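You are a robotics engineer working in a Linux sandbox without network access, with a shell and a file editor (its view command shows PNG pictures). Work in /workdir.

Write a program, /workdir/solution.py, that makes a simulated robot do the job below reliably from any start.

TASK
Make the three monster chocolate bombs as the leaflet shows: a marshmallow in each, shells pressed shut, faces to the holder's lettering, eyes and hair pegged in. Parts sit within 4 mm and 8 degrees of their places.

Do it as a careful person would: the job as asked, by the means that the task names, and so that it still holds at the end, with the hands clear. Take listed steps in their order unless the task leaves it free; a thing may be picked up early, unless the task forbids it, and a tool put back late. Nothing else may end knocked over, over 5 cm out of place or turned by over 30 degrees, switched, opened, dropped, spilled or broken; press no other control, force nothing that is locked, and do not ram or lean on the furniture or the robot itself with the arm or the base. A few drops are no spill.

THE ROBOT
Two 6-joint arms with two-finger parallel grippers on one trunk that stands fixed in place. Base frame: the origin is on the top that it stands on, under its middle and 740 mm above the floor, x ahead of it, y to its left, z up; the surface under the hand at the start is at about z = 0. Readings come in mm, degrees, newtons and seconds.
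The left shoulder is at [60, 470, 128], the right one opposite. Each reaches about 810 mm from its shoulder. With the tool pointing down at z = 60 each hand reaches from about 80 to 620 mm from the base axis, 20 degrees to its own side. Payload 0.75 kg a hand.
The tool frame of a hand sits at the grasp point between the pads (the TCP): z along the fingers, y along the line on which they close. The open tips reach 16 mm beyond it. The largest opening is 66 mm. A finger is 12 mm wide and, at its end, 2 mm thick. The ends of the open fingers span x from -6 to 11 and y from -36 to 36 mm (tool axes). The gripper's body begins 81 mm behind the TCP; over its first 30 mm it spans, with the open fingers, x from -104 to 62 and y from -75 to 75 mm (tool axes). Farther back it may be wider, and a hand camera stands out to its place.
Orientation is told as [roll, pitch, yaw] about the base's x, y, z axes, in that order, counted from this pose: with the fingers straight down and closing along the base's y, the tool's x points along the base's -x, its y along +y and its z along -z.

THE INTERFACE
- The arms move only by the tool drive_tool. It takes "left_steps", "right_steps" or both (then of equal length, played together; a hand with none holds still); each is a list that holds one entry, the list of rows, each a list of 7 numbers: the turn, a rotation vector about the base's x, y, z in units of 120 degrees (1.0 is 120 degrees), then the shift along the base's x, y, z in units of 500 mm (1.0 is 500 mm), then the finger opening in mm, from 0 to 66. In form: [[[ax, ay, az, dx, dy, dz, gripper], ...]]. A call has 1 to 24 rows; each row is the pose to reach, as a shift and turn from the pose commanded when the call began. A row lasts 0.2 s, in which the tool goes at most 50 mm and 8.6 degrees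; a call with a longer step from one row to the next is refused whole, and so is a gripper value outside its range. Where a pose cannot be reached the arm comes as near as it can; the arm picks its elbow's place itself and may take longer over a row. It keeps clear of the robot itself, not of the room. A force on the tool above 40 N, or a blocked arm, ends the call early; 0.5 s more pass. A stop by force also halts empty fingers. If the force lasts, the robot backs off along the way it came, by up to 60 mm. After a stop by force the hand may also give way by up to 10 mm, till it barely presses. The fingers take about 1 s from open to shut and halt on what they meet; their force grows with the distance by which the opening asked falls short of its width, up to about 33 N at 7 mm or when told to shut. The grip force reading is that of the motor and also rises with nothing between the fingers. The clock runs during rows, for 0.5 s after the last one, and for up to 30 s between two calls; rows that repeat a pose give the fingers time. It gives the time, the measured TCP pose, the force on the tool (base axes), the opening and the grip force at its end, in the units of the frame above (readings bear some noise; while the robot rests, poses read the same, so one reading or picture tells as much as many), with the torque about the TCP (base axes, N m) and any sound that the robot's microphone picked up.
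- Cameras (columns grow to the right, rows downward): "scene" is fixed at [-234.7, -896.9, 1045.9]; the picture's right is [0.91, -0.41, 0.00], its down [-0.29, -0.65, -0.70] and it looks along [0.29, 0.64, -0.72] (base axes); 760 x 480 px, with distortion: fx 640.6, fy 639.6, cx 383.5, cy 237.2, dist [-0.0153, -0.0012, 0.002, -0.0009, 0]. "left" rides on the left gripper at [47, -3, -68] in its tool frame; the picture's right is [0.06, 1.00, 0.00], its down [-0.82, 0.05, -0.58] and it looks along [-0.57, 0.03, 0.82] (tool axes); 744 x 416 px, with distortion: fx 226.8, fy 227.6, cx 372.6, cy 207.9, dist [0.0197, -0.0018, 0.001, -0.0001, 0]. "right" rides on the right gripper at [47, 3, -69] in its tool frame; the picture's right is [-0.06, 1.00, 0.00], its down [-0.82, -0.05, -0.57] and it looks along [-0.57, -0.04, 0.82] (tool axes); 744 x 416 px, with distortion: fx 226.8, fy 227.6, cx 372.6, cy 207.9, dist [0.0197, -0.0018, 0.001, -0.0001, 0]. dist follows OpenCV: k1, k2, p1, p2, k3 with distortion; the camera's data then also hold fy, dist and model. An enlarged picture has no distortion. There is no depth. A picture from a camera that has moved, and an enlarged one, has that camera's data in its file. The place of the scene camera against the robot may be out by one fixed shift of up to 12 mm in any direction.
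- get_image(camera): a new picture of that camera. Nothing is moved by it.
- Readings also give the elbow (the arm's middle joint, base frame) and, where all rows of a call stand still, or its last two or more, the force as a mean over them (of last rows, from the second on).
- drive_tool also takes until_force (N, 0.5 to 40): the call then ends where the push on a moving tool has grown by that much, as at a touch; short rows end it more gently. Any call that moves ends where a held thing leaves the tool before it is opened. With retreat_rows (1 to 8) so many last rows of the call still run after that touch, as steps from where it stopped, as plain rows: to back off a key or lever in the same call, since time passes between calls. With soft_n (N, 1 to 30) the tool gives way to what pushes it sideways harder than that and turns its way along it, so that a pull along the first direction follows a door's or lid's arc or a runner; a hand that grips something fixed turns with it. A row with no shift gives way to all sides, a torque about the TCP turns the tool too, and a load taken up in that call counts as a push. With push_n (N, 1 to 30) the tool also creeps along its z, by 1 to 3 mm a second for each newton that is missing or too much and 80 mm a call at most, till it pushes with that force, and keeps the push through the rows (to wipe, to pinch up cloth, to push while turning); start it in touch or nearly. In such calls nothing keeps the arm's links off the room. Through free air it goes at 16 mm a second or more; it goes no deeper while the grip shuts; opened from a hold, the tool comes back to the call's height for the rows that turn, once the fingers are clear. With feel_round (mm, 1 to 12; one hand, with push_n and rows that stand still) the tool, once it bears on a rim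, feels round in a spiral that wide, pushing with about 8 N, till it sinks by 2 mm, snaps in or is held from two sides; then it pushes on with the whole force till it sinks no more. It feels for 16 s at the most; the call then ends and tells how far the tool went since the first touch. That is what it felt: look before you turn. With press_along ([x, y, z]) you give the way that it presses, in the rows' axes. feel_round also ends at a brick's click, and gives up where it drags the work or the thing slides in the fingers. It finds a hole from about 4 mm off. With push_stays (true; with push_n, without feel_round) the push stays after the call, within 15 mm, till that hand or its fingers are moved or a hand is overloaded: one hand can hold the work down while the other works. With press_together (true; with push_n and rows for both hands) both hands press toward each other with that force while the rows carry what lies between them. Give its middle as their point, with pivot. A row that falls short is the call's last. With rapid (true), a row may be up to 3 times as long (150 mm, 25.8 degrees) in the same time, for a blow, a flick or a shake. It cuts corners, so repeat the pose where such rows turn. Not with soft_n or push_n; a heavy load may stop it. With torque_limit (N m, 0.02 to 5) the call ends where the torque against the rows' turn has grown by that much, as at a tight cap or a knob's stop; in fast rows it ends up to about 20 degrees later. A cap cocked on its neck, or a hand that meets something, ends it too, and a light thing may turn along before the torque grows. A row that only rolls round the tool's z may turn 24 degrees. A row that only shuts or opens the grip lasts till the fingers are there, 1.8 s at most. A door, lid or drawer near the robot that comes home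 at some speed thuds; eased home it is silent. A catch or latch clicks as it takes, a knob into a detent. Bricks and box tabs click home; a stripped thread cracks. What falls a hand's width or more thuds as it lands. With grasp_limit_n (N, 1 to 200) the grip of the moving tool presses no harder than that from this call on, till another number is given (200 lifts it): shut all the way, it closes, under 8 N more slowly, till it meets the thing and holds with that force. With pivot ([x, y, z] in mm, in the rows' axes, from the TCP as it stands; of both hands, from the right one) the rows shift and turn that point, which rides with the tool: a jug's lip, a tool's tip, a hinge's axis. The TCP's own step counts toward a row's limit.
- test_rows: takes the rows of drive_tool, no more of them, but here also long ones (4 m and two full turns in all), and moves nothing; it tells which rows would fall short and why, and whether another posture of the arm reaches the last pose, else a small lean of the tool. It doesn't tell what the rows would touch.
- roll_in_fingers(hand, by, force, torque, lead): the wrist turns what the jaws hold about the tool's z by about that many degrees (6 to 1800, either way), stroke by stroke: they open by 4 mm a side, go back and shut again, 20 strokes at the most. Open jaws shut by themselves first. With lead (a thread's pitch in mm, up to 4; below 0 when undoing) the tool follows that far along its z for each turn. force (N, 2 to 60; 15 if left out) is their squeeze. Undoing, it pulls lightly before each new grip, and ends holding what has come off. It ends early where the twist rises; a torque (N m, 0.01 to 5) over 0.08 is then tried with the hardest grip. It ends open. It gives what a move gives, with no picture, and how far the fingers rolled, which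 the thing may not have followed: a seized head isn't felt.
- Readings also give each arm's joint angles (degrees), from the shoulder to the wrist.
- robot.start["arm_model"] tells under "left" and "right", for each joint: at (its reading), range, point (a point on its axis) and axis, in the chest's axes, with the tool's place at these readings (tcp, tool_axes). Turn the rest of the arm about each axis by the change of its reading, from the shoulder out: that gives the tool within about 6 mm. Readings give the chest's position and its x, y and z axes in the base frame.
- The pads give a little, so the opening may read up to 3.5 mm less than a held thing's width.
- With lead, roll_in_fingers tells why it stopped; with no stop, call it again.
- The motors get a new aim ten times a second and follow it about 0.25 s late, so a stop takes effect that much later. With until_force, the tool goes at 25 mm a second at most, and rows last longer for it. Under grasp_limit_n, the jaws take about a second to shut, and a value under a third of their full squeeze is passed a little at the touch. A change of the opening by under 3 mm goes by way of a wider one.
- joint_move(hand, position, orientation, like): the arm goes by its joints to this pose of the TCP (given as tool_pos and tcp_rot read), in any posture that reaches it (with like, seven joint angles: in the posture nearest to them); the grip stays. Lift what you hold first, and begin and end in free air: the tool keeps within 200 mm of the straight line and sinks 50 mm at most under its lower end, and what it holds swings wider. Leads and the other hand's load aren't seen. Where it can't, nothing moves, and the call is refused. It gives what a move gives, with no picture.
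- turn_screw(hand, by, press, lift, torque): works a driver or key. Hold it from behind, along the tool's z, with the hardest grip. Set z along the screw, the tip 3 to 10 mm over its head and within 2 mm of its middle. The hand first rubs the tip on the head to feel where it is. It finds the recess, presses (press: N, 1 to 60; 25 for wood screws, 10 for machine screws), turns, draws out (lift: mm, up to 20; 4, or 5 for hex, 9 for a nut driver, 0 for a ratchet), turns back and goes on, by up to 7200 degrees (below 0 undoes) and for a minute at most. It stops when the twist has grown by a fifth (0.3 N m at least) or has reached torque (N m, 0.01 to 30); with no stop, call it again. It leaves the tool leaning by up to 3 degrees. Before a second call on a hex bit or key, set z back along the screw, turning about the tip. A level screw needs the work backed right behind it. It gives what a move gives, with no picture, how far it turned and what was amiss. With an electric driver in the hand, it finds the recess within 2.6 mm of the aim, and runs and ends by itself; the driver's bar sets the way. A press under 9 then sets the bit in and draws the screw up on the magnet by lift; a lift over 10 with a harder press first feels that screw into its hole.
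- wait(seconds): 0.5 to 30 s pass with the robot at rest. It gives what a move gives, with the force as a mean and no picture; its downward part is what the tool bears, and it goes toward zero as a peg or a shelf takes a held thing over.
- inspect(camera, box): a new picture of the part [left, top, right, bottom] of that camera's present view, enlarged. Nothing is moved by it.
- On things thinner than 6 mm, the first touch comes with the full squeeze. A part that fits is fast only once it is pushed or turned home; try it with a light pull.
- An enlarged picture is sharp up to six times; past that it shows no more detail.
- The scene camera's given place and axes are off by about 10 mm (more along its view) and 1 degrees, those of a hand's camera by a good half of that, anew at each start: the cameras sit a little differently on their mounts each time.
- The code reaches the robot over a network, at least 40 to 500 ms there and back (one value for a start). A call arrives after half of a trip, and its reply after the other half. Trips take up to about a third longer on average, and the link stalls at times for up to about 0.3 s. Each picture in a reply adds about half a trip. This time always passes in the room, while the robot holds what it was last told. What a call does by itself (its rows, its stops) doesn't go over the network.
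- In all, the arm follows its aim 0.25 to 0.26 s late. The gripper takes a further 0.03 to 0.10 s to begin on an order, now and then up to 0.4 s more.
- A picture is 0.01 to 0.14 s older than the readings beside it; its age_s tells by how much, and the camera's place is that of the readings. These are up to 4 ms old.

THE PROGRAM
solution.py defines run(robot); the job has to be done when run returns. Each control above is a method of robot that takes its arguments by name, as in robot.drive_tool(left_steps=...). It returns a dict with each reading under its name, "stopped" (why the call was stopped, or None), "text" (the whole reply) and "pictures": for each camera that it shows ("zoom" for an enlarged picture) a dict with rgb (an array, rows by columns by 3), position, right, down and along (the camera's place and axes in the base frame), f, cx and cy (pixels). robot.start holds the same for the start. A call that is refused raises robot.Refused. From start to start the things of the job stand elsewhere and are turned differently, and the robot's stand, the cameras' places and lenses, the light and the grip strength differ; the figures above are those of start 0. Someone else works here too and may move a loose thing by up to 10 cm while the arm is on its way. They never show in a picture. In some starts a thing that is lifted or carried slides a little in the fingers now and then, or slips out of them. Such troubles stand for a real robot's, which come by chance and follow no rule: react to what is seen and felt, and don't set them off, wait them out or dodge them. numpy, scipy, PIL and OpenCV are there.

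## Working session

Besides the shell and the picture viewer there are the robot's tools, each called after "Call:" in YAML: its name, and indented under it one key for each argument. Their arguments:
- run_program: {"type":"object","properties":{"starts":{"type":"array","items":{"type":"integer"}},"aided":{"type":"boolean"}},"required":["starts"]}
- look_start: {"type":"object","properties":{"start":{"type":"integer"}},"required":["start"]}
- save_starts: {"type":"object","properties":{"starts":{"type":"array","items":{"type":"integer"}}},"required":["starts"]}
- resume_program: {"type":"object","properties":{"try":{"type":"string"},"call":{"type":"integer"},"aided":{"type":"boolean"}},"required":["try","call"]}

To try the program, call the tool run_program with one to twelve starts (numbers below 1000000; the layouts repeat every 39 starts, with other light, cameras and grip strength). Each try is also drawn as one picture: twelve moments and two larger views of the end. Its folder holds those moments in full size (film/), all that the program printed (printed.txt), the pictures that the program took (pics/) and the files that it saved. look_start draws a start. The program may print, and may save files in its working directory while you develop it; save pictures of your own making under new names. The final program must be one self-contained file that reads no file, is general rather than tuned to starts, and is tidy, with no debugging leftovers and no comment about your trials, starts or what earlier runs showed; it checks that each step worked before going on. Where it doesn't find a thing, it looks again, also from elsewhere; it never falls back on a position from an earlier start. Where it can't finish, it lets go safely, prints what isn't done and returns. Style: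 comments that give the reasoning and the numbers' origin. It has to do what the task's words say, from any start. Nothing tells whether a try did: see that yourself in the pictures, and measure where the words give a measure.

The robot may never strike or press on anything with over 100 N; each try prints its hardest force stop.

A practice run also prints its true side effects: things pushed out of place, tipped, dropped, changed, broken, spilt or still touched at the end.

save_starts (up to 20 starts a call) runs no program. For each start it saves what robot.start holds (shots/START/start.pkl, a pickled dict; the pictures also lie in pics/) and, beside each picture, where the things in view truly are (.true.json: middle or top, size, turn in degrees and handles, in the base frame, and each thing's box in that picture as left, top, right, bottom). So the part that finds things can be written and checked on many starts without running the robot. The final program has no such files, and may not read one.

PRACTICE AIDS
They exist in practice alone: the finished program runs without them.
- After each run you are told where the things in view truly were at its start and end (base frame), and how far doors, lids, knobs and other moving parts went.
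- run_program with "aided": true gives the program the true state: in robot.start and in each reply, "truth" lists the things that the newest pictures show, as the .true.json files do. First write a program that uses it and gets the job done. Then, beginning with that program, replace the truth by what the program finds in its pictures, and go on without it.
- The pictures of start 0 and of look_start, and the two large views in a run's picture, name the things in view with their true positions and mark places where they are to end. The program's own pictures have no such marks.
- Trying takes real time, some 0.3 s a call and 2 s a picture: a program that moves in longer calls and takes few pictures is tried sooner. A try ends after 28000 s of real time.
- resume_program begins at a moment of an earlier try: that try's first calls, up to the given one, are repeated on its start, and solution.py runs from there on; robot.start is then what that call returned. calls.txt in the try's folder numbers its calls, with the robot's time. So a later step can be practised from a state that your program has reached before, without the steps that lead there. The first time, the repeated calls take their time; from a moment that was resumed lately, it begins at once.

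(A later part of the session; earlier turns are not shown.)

View /workdir/v/s1.png

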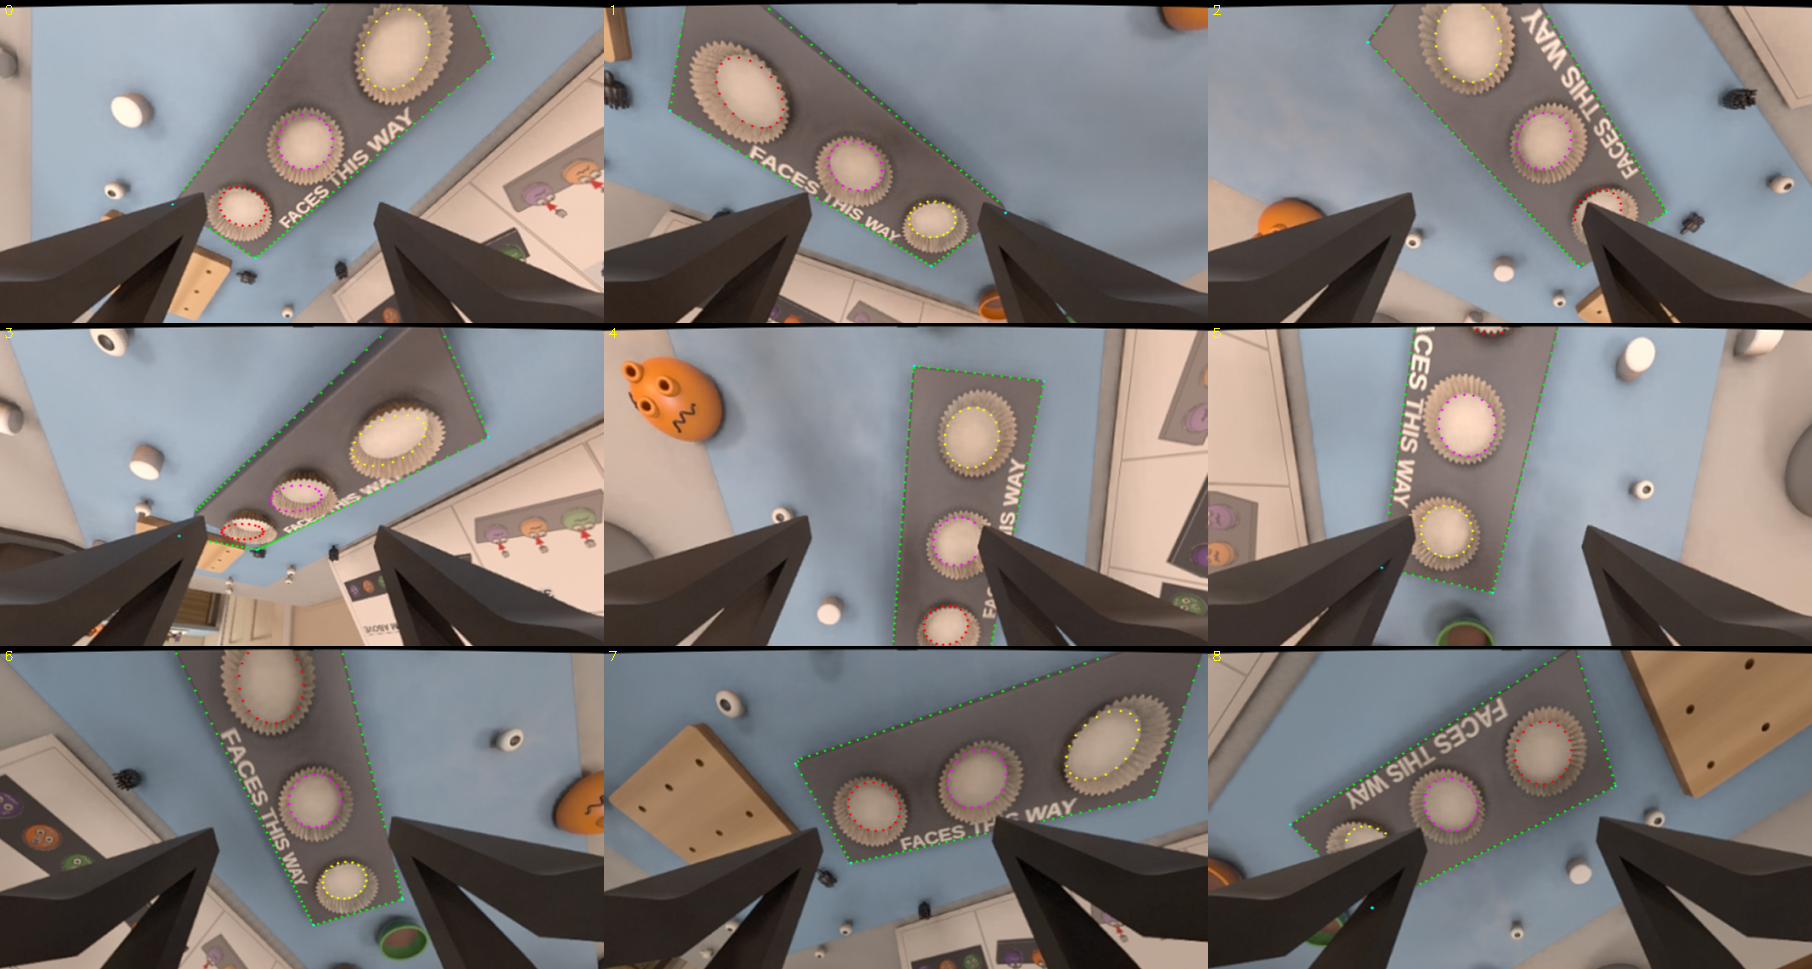

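```bash
cd /workdir && ls && wc -l src/* && cat src/a_geom.py src/b_arm.py
```

```text
body.py
dl.py
fake.py
fing.py
hold.py
hold2.py
hold3.py
kin.py
lib0.py
lib1.py
pics
runs
sheet.py
shots
show.py
solution.py
src
start0
stats.py
t1.py
t10.py
t11.py
t2.py
t3.py
t4.py
t5.py
t6.py
t7.py
t8.py
t9.py
v
vis0.py
  100 src/a_geom.py
  167 src/b_arm.py
  210 src/c_view.py
   33 src/d_shapes.py
   23 src/dev_log.py
   48 src/e_calib.py
   38 src/exp1.py
  619 total
"""Builds three monster chocolate bombs with two soft arms and their hand cameras.

Lengths are in mm, angles in degrees, forces in N. A pose is a 4 x 4 matrix in the base frame.
"""
import cv2
import numpy as np
from scipy.optimize import least_squares
from scipy.spatial.transform import Rotation

X, Y, Z = np.eye(3)


class Trouble(Exception):
    """A step did not work out; the caller may look again and retry it."""


# ---------------------------------------------------------------- geometry

def norm(v):
    return np.linalg.norm(v, axis=-1)


def unit(v):
    return np.asarray(v, float) / np.maximum(norm(v), 1e-9)[..., None]


def angle(a, b):
    return np.degrees(np.arccos(np.clip((unit(a) * unit(b)).sum(-1), -1, 1)))


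def wrap(degrees):
    return (degrees + 180) % 360 - 180


def shift(p):
    """The pose(s) that only move by p."""
    p = np.asarray(p, float)
    T = np.broadcast_to(np.eye(4), p.shape[:-1] + (4, 4)).copy()
    T[..., :3, 3] = p
    return T


def turn(axis, degrees=1.0):
    """The pose(s) that only turn, by the rotation vector axis * degrees."""
    v = np.radians(np.asarray(degrees, float)[..., None] * axis)
    T = shift(0 * v)
    T[..., :3, :3] = Rotation.from_rotvec(v.reshape(-1, 3)).as_matrix().reshape(v.shape + (3,))
    return T


def inverse(T):
    return np.linalg.inv(T)


def place(T):
    return T[..., :3, 3]


def axis_of(T):
    return T[..., :3, 2]


def apply(T, points):
    """Points (n x 3) given in the frame(s) T, told in the outer frame."""
    return np.asarray(points, float) @ np.swapaxes(T[..., :3, :3], -1, -2) + T[..., None, :3, 3]


def rotation_between(A, B):
    return Rotation.from_matrix(B[..., :3, :3] @ np.swapaxes(A[..., :3, :3], -1, -2)).as_rotvec(degrees=True)


def nudged(T, twist):
    """T moved by twist[:3] and turned about its own origin by twist[3:], both in base axes."""
    return shift(place(T) + twist[:3]) @ turn(twist[3:]) @ shift(-place(T)) @ T


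def tipped_to(T, direction):
    """T turned about its origin, the shortest way, till its z runs along direction."""
    hinge = np.cross(axis_of(T), direction)
    hinge = unit(hinge) if norm(hinge) > 1e-6 else T[:3, 0]
    return nudged(T, np.r_[0, 0, 0, hinge * angle(axis_of(T), direction)])


def heading(v):
    return np.degrees(np.arctan2(v[..., 1], v[..., 0]))


def downward(yaw, pitch=0.0):
    """Tool turn with the fingers down; a positive pitch swings the camera over them."""
    return turn(Z, yaw) @ turn(Y, np.add(pitch, 180))


def ring(radius, height, count=48, centre=(0, 0)):
    a = np.arange(count) * 2 * np.pi / count
    return np.c_[centre[0] + radius * np.cos(a), centre[1] + radius * np.sin(a), np.full(count, height)]


def grid(*axes):
    return np.stack(np.meshgrid(*axes, indexing='ij'), -1).reshape(-1, len(axes)).astype(float)


# ---------------------------------------------------------------- the arms

# Link lengths as robot.start["arm_model"] gives them.
UPPER_ARM = np.array([59.5, 0, 300])
FOREARM = 300.0
WRIST_TO_TCP = 199.85
# Joint ranges less room for lag; elbow and wrist also stay off their stretched positions.
JOINT_LOW = np.array([-150, -98, 14, -120, 14, -166])
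JOINT_HIGH = np.array([150, 65, 165, 120, 120, 166])
# Measured on the arm: degrees that a joint yields per N m, and that friction holds it back.
COMPLIANCE = np.array([0.6, 0.2, 0.2, 1.0, 0.8, 1.0])
FRICTION = np.array([0.2, 0.5, 0.42, 0.13, 0.17, 0.3])
SAG_SHARE = 0.7
OPEN = 66.0


class Arm:
    """Kinematics of one arm, and moves that allow for its sag, friction and zero errors."""

    def __init__(self, robot, hand):
        self.robot, self.hand = robot, hand
        self.side = -1 if hand == 'left' else 1
        self.shoulder = np.array([60.0, -470.0 * self.side, 128.0])
        self.zero_error = np.zeros(6)
        self.take(robot.start)
        self.told_mount = inverse(self.forward(self.read)) @ camera_pose(robot.start['pictures'][hand])
        self.mount = self.told_mount
        self.opening = float(np.clip(self.gap, 0, OPEN))
        self.aim = self.read - self.sag(self.read)
        self.bias = np.zeros(6)
        self.heard = ''

    def take(self, reply):
        """Keep the readings. The TCP's place is read finer than the joints, so it refines them."""
        q = np.delete(reply[self.hand + '_joint angles'], 2)
        J = self.jacobian(q)[:3]
        miss = reply[self.hand + '_tool_pos'] - place(self.forward(q))
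        self.read = q + J.T @ np.linalg.solve(J @ J.T + np.eye(3), miss)
        self.gap = reply[self.hand + '_finger_gap']
        self.force = np.array(reply.get(self.hand + '_mean force') or reply[self.hand + '_contact_force'])

    @property
    def joints(self):
        return self.read + self.zero_error

    @property
    def pose(self):
        return self.forward(self.joints)

    def frames(self, q):
        """The frames of the six joints and of the tool, for one or many postures."""
        q = np.moveaxis(np.asarray(q, float), -1, 0)
        steps = (shift(self.shoulder) @ turn(Z, self.side * q[0]), turn(Y, q[1]),
                 shift(UPPER_ARM) @ turn(Y, q[2]), shift(FOREARM * Z) @ turn(Z, self.side * q[3]),
                 turn(Y, q[4]), turn(Z, self.side * q[5]), shift(WRIST_TO_TCP * Z))
        frames = [steps[0]]
        for step in steps[1:]:
            frames.append(frames[-1] @ step)
        return frames

    def forward(self, q):
        return self.frames(q)[-1]

    def solve(self, T):
        """The elbow-up posture(s) for tool pose(s) T; NaN where out of reach."""
        wrist = place(T) - WRIST_TO_TCP * axis_of(T) - self.shoulder
        span, upper = norm(wrist), norm(UPPER_ARM)
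        waist, slope = heading(wrist), angle(wrist, Z)
        with np.errstate(invalid='ignore'):
            at_shoulder = np.degrees(np.arccos((upper**2 + span**2 - FOREARM**2) / (2 * upper * span)))
            at_wrist = np.degrees(np.arccos((FOREARM**2 + span**2 - upper**2) / (2 * FOREARM * span)))
        lift, fore = slope - at_shoulder - angle(UPPER_ARM, Z), slope + at_wrist
        M = turn(Y, -np.nan_to_num(fore)) @ turn(Z, -waist) @ T
        return np.stack([self.side * waist, lift, fore - lift, self.side * heading(axis_of(M)),
                         angle(axis_of(M), Z), self.side * heading(M[..., 2, :2] * [-1, 1])], -1)

    def leeway(self, q):
        """Degrees to the nearest joint limit; below 0 where the posture is not to be had."""
        return np.nan_to_num(np.minimum(q - JOINT_LOW, JOINT_HIGH - q).min(-1), nan=-99)

    def jacobian(self, q, point=None):
        """Shift of a point (default: the TCP) and turn of the tool per degree of each joint."""
        frames = self.frames(q)
        point = place(frames[-1]) if point is None else point
        axes = np.array([F[:3, 1] if j in (1, 2, 4) else self.side * F[:3, 2] for j, F in enumerate(frames[:6])])
        levers = point - np.array([place(F) for F in frames[:6]])
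        return np.c_[np.radians(np.cross(axes, levers)), axes].T

    def give(self, q, point, force):
        """Degrees by which each joint yields to a force at a point."""
        return COMPLIANCE * (np.degrees(self.jacobian(q, point)[:3].T) @ force) / 1000

    def sag(self, q):
        """Yield under the weights of upper arm, forearm and hand (N, fitted to the readings)."""
        frames = self.frames(q)
        weights = ((1, 0.7 * UPPER_ARM, 8), (2, 170 * Z, 8.3), (5, [-15, 0, 75], 8.8))
        return SAG_SHARE * sum(self.give(q, apply(frames[j], [at])[0], -weight * Z) * (np.arange(6) <= j)
                               for j, at, weight in weights)

    def send(self, aims, opening=None, **options):
        """Drive through postures of the motors' aim, 24 rows a call. True if nothing stopped it."""
        self.opening = self.opening if opening is None else float(np.clip(opening, 0, OPEN))
        self.heard = ''
        for first in range(0, len(aims), 24):
            start, poses = self.forward(self.aim), self.forward(aims[first:first + 24])
            rows = np.c_[rotation_between(start, poses) / 120, (place(poses) - place(start)) / 500,
                         np.full(len(poses), self.opening)]
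            reply = self.robot.drive_tool(**{self.hand + '_steps': [rows.tolist()]}, **options)
            self.take(reply)
            self.aim = np.array(aims[first:first + 24][-1])
            self.heard += reply['text']
            if reply['stopped']:
                self.aim = self.read.copy()
                return False
        return True

    def rows_through(self, aims, pace):
        """Rows from the present aim through these aims, easing in and out.

        At pace 1 a row goes 46 mm or 8 degrees, just inside what the robot accepts.
        """
        corners = np.array([self.aim, *aims])
        fine = np.concatenate([np.linspace(a, b, 24) for a, b in zip(corners, corners[1:])])
        poses = self.forward(fine)
        steps = np.maximum(norm(np.diff(place(poses), axis=0)) / 46,
                           norm(rotation_between(poses[:-1], poses[1:])) / 8)
        along = np.r_[0, np.cumsum(steps + 1e-9)] / pace
        count = int(np.ceil(along[-1]))
        speeds = np.r_[0.5, np.ones(count - 1), 0.5, 0.2] if along[-1] > 0.6 else np.ones(1)
        stations = np.cumsum(speeds) / speeds.sum() * along[-1]
        return np.array([np.interp(stations, along, column) for column in fine.T]).T

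    def drive(self, postures, opening=None, pace=1.0, push=None, rest=1, **options):
        """Go through true postures. push is (point, force): what the tool is to exert at the end.

        Each joint is aimed ahead by its sag and by its friction in the direction it is to go.
        What is left over after a free move is learnt as a bias for the next one.
        """
        before, aims = self.read, []
        lead = np.clip(self.aim - self.read + self.sag(self.read) - self.bias, -FRICTION, FRICTION)
        for q in np.array(postures) - self.zero_error:
            travel = q - before
            lead = np.clip(lead + 12 * FRICTION * travel, -FRICTION, FRICTION)
            aims.append(q - self.sag(q) + lead + self.bias)
            before = q
        if push is not None:
            aims[-1] = aims[-1] + self.give(postures[-1], *push)
        rows = self.rows_through(aims, pace)
        if not self.send(np.r_[rows, np.tile(rows[-1], (rest, 1))], opening, **options):
            return False
        if push is None:
            lag = self.aim - self.read + self.sag(self.read) - self.bias
            expected = np.where(abs(travel) > 0.2, lead, np.clip(lag, -FRICTION, FRICTION))
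            self.bias = np.clip(self.bias + 0.75 * (lag - expected), -4, 4)
        return True

    def grip(self, opening, **options):
        """Move only the fingers."""
        return self.send([self.aim] * 3, opening, **options)


def camera_pose(picture):
    T = shift(picture['position'])
    T[:3, :3] = Rotation.from_matrix(np.transpose([picture[k] for k in ('right', 'down', 'along')])).as_matrix()
    return T
```

```bash
cd /workdir && cat src/c_view.py src/d_shapes.py src/e_calib.py
```

```text
# ---------------------------------------------------------------- pictures and edges

# Channels are weighted sums of log R, G, B, so brightness and colour cast only add a constant.
LIGHT = (0.33, 0.34, 0.33)
DARK = (-0.33, -0.34, -0.33)
WHITE = (1.4, 0, -0.4)
BLUE = (-1, 0, 1)
WARM = (1, 0, -1)
TINTS = {'green': (-1, 2, -1), 'orange': WARM, 'purple': (1, -2, 1)}

# A finger as the hand camera shows it: its end is 9.8 wide and 1.4 thick, 16 beyond the TCP.
TIP = np.array([3.5, 0, 16.0])


def finger_section(back, gap):
    """Corners of the +y finger's cross-section, so far behind its end, in the tool frame."""
    return TIP + np.array([[x, gap / 2 + y, -back] for x in (4.9 + 0.204 * back, -4.9 - 0.363 * back)
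                           for y in (0.103 * back, 1.43 + 0.444 * back)])


def sample(image, pixels, method=cv2.INTER_LINEAR):
    """Values of an image at an array of pixel positions; 0 outside it."""
    flat = np.clip(pixels, -9, 9999).astype(np.float32).reshape(-1, 2)
    padded = np.r_[flat, np.zeros((-len(flat) % 256 + 256, 2), np.float32)].reshape(-1, 256, 2)
    values = cv2.remap(image, padded, None, method)
    return values.reshape((-1,) + image.shape[2:])[:len(flat)].reshape(pixels.shape[:-1] + image.shape[2:])


class View:
    """A hand camera's picture, free of distortion, and the place that it was taken from."""

    def __init__(self, picture, arm):
        self.rgb, self.f = picture['rgb'], picture['f']
        self.centre = np.array([picture['cx'], picture['cy']])
        self.filled = np.pad(np.ones(np.subtract(self.rgb.shape[:2], 4), np.uint8), 2)
        if 'dist' in picture:
            lens, ideal = (np.array([[self.f, 0, picture['cx']], [0, fy, picture['cy']], [0, 0, 1]])
                           for fy in (picture['fy'], self.f))
            self.rgb, self.filled = (cv2.undistort(image, lens, np.array(picture['dist']), None, ideal)
                                     for image in (self.rgb, self.filled))
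        self.arm, self.gap = arm, arm.gap
        self.read = arm.solve(camera_pose(picture) @ inverse(arm.told_mount))
        self.channels = {}
        self.locate()

    def locate(self):
        """Apply the arm's present calibration, and mask what its fingers hide."""
        self.tool = self.arm.forward(self.read + self.arm.zero_error)
        self.pose = self.tool @ self.arm.mount
        self.clear = self.filled.copy()
        # Behind its taper a finger swells toward the camera.
        root = grid([-30, 21], self.gap / 2 + np.array([3, 24]), [-36])
        knuckle = grid([-30, 31], self.gap / 2 + np.array([3, 60]), [-48, -62])
        for side in (1, -1):
            for piece in (np.r_[finger_section(0, self.gap), finger_section(48, self.gap)],
                          np.r_[finger_section(40, self.gap), root], np.r_[root, knuckle]):
                self.hide(apply(self.tool, piece * [1, side, 1]), 0.5)

    def hide(self, points, margin):
        """Mask the outline of a convex thing, widened by so many mm."""
        outline = cv2.convexHull(np.clip(self.project(points), -9999, 9999).astype(np.int32))
        cv2.fillConvexPoly(self.clear, outline, 0)
        cv2.polylines(self.clear, [outline], True, 0, int(2 * margin * self.f / 90) + 2)

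    def channel(self, weights):
        if weights not in self.channels:
            smooth = cv2.GaussianBlur(self.rgb.astype(np.float32), (0, 0), 0.6 + self.f / 1500)
            self.channels[weights] = np.log(smooth + 8) @ np.float32(weights)
        return self.channels[weights]

    def local(self, points):
        return (points - place(self.pose)) @ self.pose[:3, :3]

    def project(self, points):
        local = self.local(np.asarray(points, float))
        return local[..., :2] / np.maximum(local[..., 2:], 2) * self.f + self.centre

    def rays(self, pixels):
        flat = (np.asarray(pixels) - self.centre) / self.f
        return np.concatenate([flat, np.ones_like(flat[..., :1])], -1) @ self.pose[:3, :3].T

    def at_height(self, pixels, height):
        rays = self.rays(pixels)
        return place(self.pose) + rays * (height - self.pose[2, 3]) / np.minimum(rays[..., 2:], -1e-3)

    def sees(self, points):
        return sample(self.clear, self.project(points), cv2.INTER_NEAREST) > 0

    def values(self, weights, points):
        return sample(self.channel(weights), self.project(points))


class Edges:
    """Model points, each paired with the edge that a picture shows nearest to it.

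    An edge and the camera span a plane, on which the model point ought to lie. planes holds
    their normals in the camera's frame, so a misfit comes out in mm at the thing itself.
    """

    def __init__(self, view, T, points, outward, weights, channel, reach, signed=True, mask=None):
        world = apply(T, points)
        pixels, depth = view.project(world), np.maximum(view.local(world)[:, 2], 2)
        spacing = np.maximum(reach * view.f / depth / 8, 0.5 + view.f / 2000)
        stations = np.arange(-10, 11)
        lines = pixels[:, None] + (spacing[:, None] * stations)[..., None] * outward[:, None]
        beside = (outward[:, ::-1] * [1, -1])[:, None] * (1 + view.f / 1000)
        profile = sum(sample(view.channel(channel), lines + k * beside) for k in (-1, 0, 1)) / 3
        shown = sample(view.clear if mask is None else mask, lines, cv2.INTER_NEAREST) > 0
        drop = (profile[:, :-2] - profile[:, 2:]) * shown[:, :-2] * shown[:, 2:]
        drop = drop if signed else np.maximum(drop, -0.6 * drop)
        peak = (drop[:, 1:-1] >= drop[:, :-2]) & (drop[:, 1:-1] >= drop[:, 2:])
        nearness = np.exp(-0.5 * (stations[2:-2] * (spacing * depth / view.f)[:, None] / (0.7 * reach)) ** 2)
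        best = np.argmax(np.sqrt(np.maximum(drop[:, 1:-1], 0)) * peak * nearness, 1)
        before, at, after = (drop[np.arange(len(best)), best + k] for k in range(3))
        offset = best - 8 + np.clip((before - after) / np.minimum(2 * (before - 2 * at + after), -1e-9), -0.5, 0.5)
        found = (pixels + (offset * spacing)[:, None] * outward - view.centre) / view.f
        planes = np.c_[outward, -(outward * found).sum(1)]
        keep = shown[:, 8:13].all(1) & (depth > 15)
        self.view, self.points, self.planes = view, points[keep], unit(planes[keep])
        self.worth = weights[keep]
        # A step of 2 % in the channel is grain; from 8 % on it is a sure edge.
        self.weights = self.worth * np.clip((at[keep] - 0.02) / 0.06, 0, 1)

    def misfit(self, T, camera=None):
        camera = self.view.pose if camera is None else camera
        return (((apply(T, self.points) - place(camera)) @ camera[:3, :3]) * self.planes).sum(1)


def along_line(view, T, line, spacing):
    """Evenly spaced points of a model's polyline, with its left-hand normals in the picture."""
    pixels = view.project(apply(T, line))
    length = np.r_[0, np.cumsum(norm(np.diff(line, axis=0)) + 1e-9)]
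    stations = np.arange(spacing / 2, length[-1], spacing)
    piece = np.searchsorted(length, stations) - 1
    points = np.array([np.interp(stations, length, column) for column in line.T]).T
    return points, unit(np.diff(pixels, axis=0))[piece][:, ::-1] * [1, -1]


class Shape:
    """A thing as convex pieces, which give its outline, and marks drawn on it.

    A mark is (polyline, channel, weight, facing): seen from where facing points, the line runs
    clockwise round the area that is the stronger in that channel.
    """

    def __init__(self, pieces, channel, spacing, marks=(), signed=True, trust=None):
        self.pieces, self.channel, self.spacing, self.marks = pieces, channel, spacing, marks
        self.signed, self.trust = signed, trust
        self.points = np.concatenate(pieces)

    def outline(self, view, T):
        hulls = [piece[cv2.convexHull(np.float32(view.project(apply(T, piece))), returnPoints=False)[:, 0]]
                 for piece in self.pieces]
        corners = [view.project(apply(T, hull)) for hull in hulls]
        found = []
        for i, hull in enumerate(hulls):
            points, outward = along_line(view, T, np.r_[hull, hull[:1]], self.spacing)
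            pixels, free = view.project(apply(T, points)), np.ones(len(points), bool)
            for other in corners[:i] + corners[i + 1:]:
                sides = unit(np.roll(other, -1, 0) - other)[:, ::-1] * [1, -1]
                free &= ((pixels[:, None] - other) * sides).sum(2).max(1) > 2
            found.append((points[free], outward[free]))
        return [np.concatenate(part) for part in zip(*found)]

    def edges(self, view, T, reach):
        points, outward = self.outline(view, T)
        eye = apply(inverse(T), [place(view.pose)])[0]
        trust = np.ones(len(points)) if self.trust is None else self.trust(points, eye)
        found = [Edges(view, T, points, outward, trust, self.channel, reach, self.signed or reach > 1)]
        for line, channel, weight, facing in self.marks:
            if angle(facing, eye - line.mean(0)) < 72:
                points, outward = along_line(view, T, line, min(self.spacing, norm(line[1] - line[0]) * len(line) / 20))
                found.append(Edges(view, T, points, outward, np.full(len(points), weight), channel, reach))
        return found


def fit(shape, T, views, reaches, spread, prior=None, slack=0.0):
    """Pull pose T onto the edges in the views. Returns the pose and the share of edges that agree.

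    spread is how far the pose may plausibly lie from the prior (three shifts and three turns in
    base axes, or a 6 x 6 covariance). Each view before the last may be off by slack mm.
    """
    prior = T if prior is None else prior
    count = 6 + 3 * (len(views) - 1)
    stiffness = np.eye(count) / max(slack, 0.01) ** 2
    stiffness[:6, :6] = np.diag(1 / np.square(spread)) if np.ndim(spread) == 1 else np.linalg.inv(spread)
    offsets, agreement = np.zeros((len(views), 3)), 0.0
    for reach in reaches:
        found = [(i, edges) for i, view in enumerate(views) for edges in shape.edges(view, shift(offsets[i]) @ T, reach)]
        weights, worth = (np.concatenate([getattr(edges, name) for _, edges in found]) for name in ('weights', 'worth'))
        if weights.sum() < 6:
            return T, 0.0
        for _ in range(4):
            misfit = np.concatenate([edges.misfit(shift(offsets[i]) @ T) for i, edges in found])
            rows = []
            for i, edges in found:
                normals = edges.planes @ edges.view.pose[:3, :3].T
                rows.append(np.c_[normals, np.radians(np.cross(edges.points @ T[:3, :3].T, normals)),
                                  np.kron(np.eye(len(views))[i, :-1], normals)])
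            J = np.concatenate(rows)
            # An edge point is good to about 0.25 mm; those far from the rest count little.
            pull = weights / (1 + (misfit / (0.3 * reach)) ** 2) / (0.25**2 + (0.2 * reach) ** 2)
            state = np.r_[place(T) - place(prior), rotation_between(prior, T), offsets[:-1].ravel()]
            step = -np.linalg.solve(J.T @ (J * pull[:, None]) + stiffness, J.T @ (pull * misfit) + stiffness @ state)
            T = nudged(T, step[:6])
            offsets[:-1] += step[6:].reshape(-1, 3)
        agreement = (weights / (1 + (misfit / (0.35 * reach)) ** 4)).sum() / worth.sum()
    return T, agreement


# ---------------------------------------------------------------- the things, as measured from pictures

MAT_TOP = 12.0
SHELL = 27.5
CASE_PITCH = 85.0
# The leaflet's order, from the left as one reads the holder's lettering.
COLOURS = ('green', 'orange', 'purple')


def box(length, width, low, high):
    return grid([-length / 2, length / 2], [-width / 2, width / 2], [low, high])


def lathe(*profile, count=48, centre=(0, 0)):
    """Points of a round piece from its (radius, height) profile."""
    return np.concatenate([ring(radius, height, count, centre) for radius, height in profile])


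def circle(radius, height, centre=(0, 0)):
    """A closed line round a disc that faces up."""
    points = ring(radius, height, 48, centre)[::-1]
    return np.r_[points, points[:1]]


def rectangle(length, width, height):
    return np.array([[x * length / 2, y * width / 2, height] for x, y in ((1, 1), (1, -1), (-1, -1), (-1, 1), (1, 1))])


# Holder: origin on top of its plate, x along the cases, the lettering on the -y side.
CASES = [np.array([k * CASE_PITCH, 0, 0]) for k in (-1, 0, 1)]
HOLDER = Shape([box(260, 100, -12, 0)], WARM, 7, [(circle(22, 1, c), LIGHT, 0.0, Z) for c in CASES])


# ---------------------------------------------------------------- calibration

def finger_edges(view, reach):
    """The outline of both fingers' ends, matched in an enlarged picture."""
    end, back = finger_section(0, view.gap), finger_section(34, view.gap)
    outline = np.array([back[2], end[2], end[0], end[1], back[1]])
    found = []
    for line in (outline, outline[::-1] * [1, -1, 1]):
        points, outward = along_line(view, view.tool, line, 1.6)
        found.append(Edges(view, view.tool, points, outward, np.ones(len(points)), DARK, reach, mask=view.filled))
    return found


def find_mount(arm, views):
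    """Find the camera's true place on the hand from the fingers, seen at two openings."""
    def pull(mount, reaches):
        for reach in reaches:
            arm.mount = mount
            for view in views:
                view.locate()
            found = [edges for view in views for edges in finger_edges(view, reach)]

            def misfits(twist):
                camera = nudged(mount, twist)
                away = rotation_between(arm.told_mount, camera)
                return np.concatenate([e.misfit(np.eye(4), camera) * e.weights for e in found] + [0.2 * away])
            result = least_squares(misfits, np.zeros(6), loss='cauchy', f_scale=0.15 * reach)
            mount = nudged(mount, result.x)
        weights = np.concatenate([edges.weights for edges in found])
        return mount, np.mean(weights * (abs(result.fun[:-3]) < 0.15))

    # The mount can be 15 mm off, beyond the reach of the edge search: try shifts for contrast first.
    shifts = grid(*[np.arange(-18, 18.1, 1.5)] * 3)
    contrast = np.zeros(len(shifts))
    for view in views:
        end, back = finger_section(0, view.gap), finger_section(20, view.gap)
        rim = np.array([back[2], (back[2] + end[2]) / 2, end[2], end[0], (end[1] + back[1]) / 2, back[1]])
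        away = np.array([[-1, -1, 0], [-1, -1, 0], [0, -1, 0.3], [1, -0.5, 1], [1.5, 1, 0], [1.5, 1, 0]])
        for side in (1, -1):
            outer, inner = (view.values(LIGHT, apply(view.tool, (rim + k * away) * [1, side, 1] - shifts[:, None]))
                            for k in (1.2, -1.2))
            contrast += np.clip((outer - inner) * (inner > 0), -0.2, 0.5).sum(1)
    arm.mount, agreement = pull(shift(shifts[np.argmax(contrast)]) @ arm.mount, (3, 2, 1.2, 0.7, 0.5))
    for view in views:
        view.locate()
    return agreement
```

```bash
cd /workdir && cat src/dev_log.py src/exp1.py dl.py t10.py t11.py fake.py
```

```text
# ================= development only =================
import pickle, time
np.set_printoptions(precision=2, suppress=True, linewidth=220)
class Tap:
    def __init__(s, robot):
        s.robot = robot; s.start = robot.start; s.Refused = robot.Refused; s.f = open('log.pkl', 'wb'); s.notes = open('notes.txt', 'w')
        s.n = 0; s.tag = None; s.extra = None; s.truth = robot.start.get('truth'); s.clock = robot.start.get('clock', 0); s.t0 = time.time()
        pickle.dump(dict(name='start', r=s.pack(robot.start)), s.f)
    def pack(s, r):
        r = dict(r)
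        r['pictures'] = {k: dict(p, rgb=cv2.imencode('.png', p['rgb'])[1]) for k, p in r.get('pictures', {}).items()}
        return r
    def say(s, *a): print(f'[{s.n} {s.clock:.0f}s]', *a, file=s.notes, flush=True)
    def __getattr__(s, name):
        def call(**k):
            r = getattr(s.robot, name)(**k); s.n += 1; s.truth = r.get('truth', s.truth); s.clock = r.get('clock', s.clock)
            pickle.dump(dict(name=name, kw=k, tag=s.tag, extra=s.extra, r=s.pack(r)), s.f); s.f.flush()
            if r.get('stopped'): s.say('STOPPED', r['stopped'][:150])
            more = [l for l in r.get('text', '').split('\n') if l and name == 'drive_tool' and not l.startswith(('left_', 'right_', 'chest', 'clock', 'left joints', 'right joints', 'stops so', 'truth', 'stopped'))]
            if more: s.say('TEXT', [m[:200] for m in more])
            return r
        return call
def zoom_at(rb,arm,P,size):
    d=apply(inverse(arm.pose@arm.mount),[P])[0]; u=372.6+226.8*d[0]/d[2]; v=207.9+226.8*d[1]/d[2]
    hh=np.clip(226.8*size/d[2],35,208); w=hh*744/416; u=np.clip(u,w,744-w); v=np.clip(v,hh,416-hh)
    return rb.inspect(camera=arm.hand,box=[int(round(x)) for x in (u-w,v-hh,u+w,v+hh)])
def run(robot):
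    rb=Tap(robot); arms=[Arm(rb,'left'),Arm(rb,'right')]; T=robot.start['truth']
    def polar(a,az,r,z,pitch=0,spin=0): return a.solve(shift([*(a.shoulder+r*turn(Z,a.side*az)[:3,0])[:2],z])@downward(a.side*(az+spin),pitch))
    def go(a,q,**k):
        rb.tag='move'; a.drive([q],**k); rb.say(a.hand,'err',place(a.pose)-place(a.forward(q)),a.joints-q,'bias',a.bias)
    park=lambda a:go(a,polar(a,0,230,220))
    park(arms[1])
    for a in arms:
        for az,r,z,pitch,spin in [(70,490,200,0,0),(80,350,215,5,0),(75,210,215,10,0),(15,210,215,10,0),(40,320,215,0,0),(5,370,215,0,0),(38,450,200,-8,0),(50,380,180,-30,-30)]:
            q=polar(a,az,r,z,pitch,spin)
            if a.leeway(q)<0: rb.say('unreach',az,r); continue
            go(a,q,opening=66); rb.tag='survey'; rb.get_image(camera=a.hand)
            if (az,r) in((40,320),(5,370)):
                rb.tag='finger'; rb.inspect(camera=a.hand,box=[230,110,530,278]); a.grip(16); rb.inspect(camera=a.hand,box=[230,110,530,278])
        H=np.array(T[0]['centre'])
        for spin,pitch,back in [(0,0,0),(-85,-5,40),(85,5,40),(0,-30,30),(40,20,60),(-150,20,50)]:
            az=heading(H-a.shoulder); R=downward(az+a.side*spin,pitch)
            for b in range(back,200,20):
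                cam=R@a.mount; P=shift(H-b*unit((H-a.shoulder)*[1,1,0])-210*unit(cam[:3,2]-.35*cam[:3,1])-place(cam))@R; q=a.solve(P)
                if a.leeway(q)>0: break
            else: rb.say('unreach',spin); continue
            go(a,q); rb.tag='holder'; rb.get_image(camera=a.hand)
        rng=np.random.default_rng(1); seen=set()
        mine=[t for t in T[1:] if (t['centre'][1]>0)==(a.hand=='left')]
        mine=sorted(mine,key=lambda t:-(t['tilt']>5)*2-(t['foot_top_z'][0]<6)-rng.random())[:4 if a.hand=='right' else 2]
        for t in mine:
            C=np.array(t['centre']); az=heading(C-a.shoulder); s0=rng.uniform(-60,60)
            for spin,pitch,V in [(s0-45,-5,[5,0,80]),(s0+45,rng.choice([0,0,20,-25]),[12,0,65])]:
                R=downward(az+spin,pitch); P=shift(C)@R@shift(-np.array(V)); q=a.solve(P)
                if a.leeway(q)<0 or apply(P,[[-104,0,-118],[0,75,-80],[0,-75,-80]])[:,0].max()>520: rb.say('skip',t['name']); continue
                go(a,q); rb.tag='part'; rb.extra=t; zoom_at(rb,a,C,45 if 'shell' in t['name'] else 32); rb.extra=None
            q=a.solve(shift([0,0,50])@a.pose)
            if a.leeway(q)>0: go(a,q)
        go(a,polar(a,40,300,220)); park(a)
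# dev helpers: load logs
import pickle,cv2,numpy as np,glob,runpy,sys,types
from sheet import sheet
np.set_printoptions(precision=2,suppress=True,linewidth=220)
def core(*names):
    m=types.ModuleType('core'); sys.modules['core']=m
    for f in sorted(glob.glob('/workdir/src/[a-z]_*.py')):
        if not names or f.split('/')[-1][0] in names: exec(compile(open(f).read(),f,'exec'),m.__dict__)
    return {k:v for k,v in m.__dict__.items() if not k.startswith('__')}
def load(run):
    L=[];f=open(f'/workdir/runs/{run}/log.pkl','rb');last=None
    while True:
        try: e=pickle.load(f)
        except EOFError: break
        for p in e['r']['pictures'].values(): p['rgb']=cv2.imdecode(p['rgb'],1)
        if 'left_tool_pos' in e['r']: last=e['r']
        e['last']=last; e.setdefault('tag',None); e['pic']=next(iter(e['r']['pictures'].values()),None); L.append(e)
    return L
def bgr(p,gam=.7): return (255*(p[...,::-1]/255.)**gam).astype(np.uint8)
from dl import *
globals().update(core())
import time
def draw(v,pts,scale=1,gam=.7,mask=True):
    im=bgr(v.rgb,gam).copy()
    if mask: im[v.clear==0,2]=np.minimum(im[v.clear==0,2].astype(int)+40,255)
    im=cv2.resize(im,None,fx=scale,fy=scale,interpolation=cv2.INTER_CUBIC)
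    for P,col in zip(pts,[(0,255,0),(0,0,255),(255,0,255),(0,255,255),(255,255,0)]*19):
        for p in np.reshape(P,(-1,2)):
            if abs(p).max()<5000: cv2.circle(im,tuple(((p+.5)*scale*16-8).astype(int)),14,col,-1,cv2.LINE_AA,4)
    return im
class RB: pass
def setup(run):
    L=load(run); rb=RB(); rb.start=L[0]['r']; arms={h:Arm(rb,h) for h in('left','right')}
    for e in L[1:]:
        if e['pic'] is not None: a=arms[e['kw']['camera']]; a.take(e['last']); e['view']=View(e['pic'],a)
    return L,arms
RUNS=[f'013_start{s}' for s in (2,13,20,25,31,16,0,10)]
if __name__=='__main__':
    ims=[]
    for run in RUNS:
        L,arms=setup(run)
        for h,a in arms.items():
            V=[e['view'] for e in L if e['tag']=='finger' and 'view' in e and e['view'].arm is a]
            for vv in (V[:2],V[2:]):
                a.mount=a.told_mount; [v.locate() for v in vv]
                t=time.time(); g=find_mount(a,vv); print(run,h,round(g,2),place(a.mount)-place(a.told_mount),rotation_between(a.told_mount,a.mount),round(time.time()-t,1))
            if len(ims)<6: ims+=[draw(v,[v.project(apply(v.tool,e.points)) for e in finger_edges(v,1)]) for v in vv]
    V=[e['view'] for e in L if e['tag']=='survey' and 'view' in e]; V=[V[0],V[-2],V[-1]];[v.locate() for v in V]
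    sheet(ims+[draw(v,[]) for v in V],'v/s1.png',3,.75)
from t10 import *
def holder_score(view,T):
    plate=np.r_[grid([-122,-42,42,122],[-25,0,25],[0]),grid(np.arange(-120,121,30),[42],[0]),grid([-120,-100,100,120],[-42],[0])]
    floor=np.concatenate([ring(13,0,6,c) for c in CASES]); out=np.r_[grid(np.arange(-120,121,30),[-60,60],[-6]),grid([-140,140],[-35,0,35],[-6])]
    P=[apply(T,p) for p in (plate,floor,out)]; S=[view.sees(p) for p in P]
    mean=lambda ch,i:(view.values(ch,P[i])*S[i]).sum(1)/np.maximum(S[i].sum(1),1)
    share=np.minimum.reduce([s.mean(1) for s in S])
    return share**.5*(share>.3)*(np.minimum(mean(LIGHT,1)-mean(LIGHT,0),1)+2*(mean(BLUE,2)-mean(BLUE,0)))
ims=[];R={}
for run in RUNS:
    L,arms=setup(run); t=L[0]['r']['truth'][0]; H=shift([*t['centre'][:2],24])@turn(Z,t['yaw'])
    for h,a in arms.items():
        V=[e['view'] for e in L if e['tag']=='finger' and 'view' in e and e['view'].arm is a]
        for v in V: v.gap=66 if v.gap>60 else 16
        find_mount(a,V)
        for e in L:
            if e['tag'] in('holder',) and 'view' in e and e['view'].arm is a:
                v=e['view']; v.locate(); G=grid(np.arange(-36,37,4),np.arange(-36,37,4),np.arange(-9,10,3))
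                T=shift(np.c_[G[:,:2],0*G[:,0]]+place(H))@turn(Z,G[:,2]+t['yaw']); s=holder_score(v,T); k=s.argmax()
                T,ag=fit(HOLDER,T[k],[v],(10,6,4,2,1.5),[20,20,10,3,3,5]); print(run,h,G[k],s[k].round(2),round(ag,2),place(T)-place(H),rotation_between(H,T)) if len(ims)<6 else 0
                if run in RUNS[:1]: ims.append(draw(v,[v.project(apply(T,x.points)) for x in HOLDER.edges(v,T,1)]+[v.project(apply(T,rectangle(260,100,0)))],1.3,mask=False)[:380,130:840])
sheet(ims[:9],'v/s1.png',3,.85)
# a crude stand-in that only checks the calls' form
import pickle,runpy,sys,os,numpy as np
from scipy.spatial.transform import Rotation as Rot
S=runpy.run_path('/workdir/solution.py'); st=pickle.load(open(f'/workdir/shots/{sys.argv[1]}/start.pkl','rb'))
import json; st['truth']=json.load(open(f'/workdir/shots/{sys.argv[1]}/pics/000_left.true.json'))['things']
class R:
    Refused=RuntimeError; start=st
    def __init__(s): s.a={h:S['Arm'](s,h) for h in('left','right')}; s.T={h:a.forward(a.read) for h,a in s.a.items()}; s.last=dict(st,pictures={}); s.n=0; s.rows=0
    def drive_tool(s,**k):
        s.n+=1
        for h in s.a:
            if h+'_steps' in k:
                rows=np.array(k[h+'_steps'][0]); P=[s.T[h]]+[S['nudged'](s.T[h],np.r_[r[3:6]*500,r[:3]*120]) for r in rows]; P=np.array(P); s.rows+=len(rows)
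                assert len(rows)<=24 and S['norm'](np.diff(P[:,:3,3],axis=0)).max()<50 and S['norm'](S['rotation_between'](P[:-1],P[1:])).max()<8.6
                s.T[h]=P[-1]; q=s.a[h].solve(P[-1]); s.last=dict(s.last,**{h+'_joint angles':np.insert(q,2,0).tolist(),h+'_tool_pos':P[-1][:3,3].tolist()},stopped=None,text='')
        return s.last
    def get_image(s,**k): return {}
    inspect=get_image
os.makedirs('/tmp/f',exist_ok=True); os.chdir('/tmp/f'); r=R(); S['run'](r); print(r.n,r.rows); print([l for l in open('notes.txt') if 'err' not in l])
```

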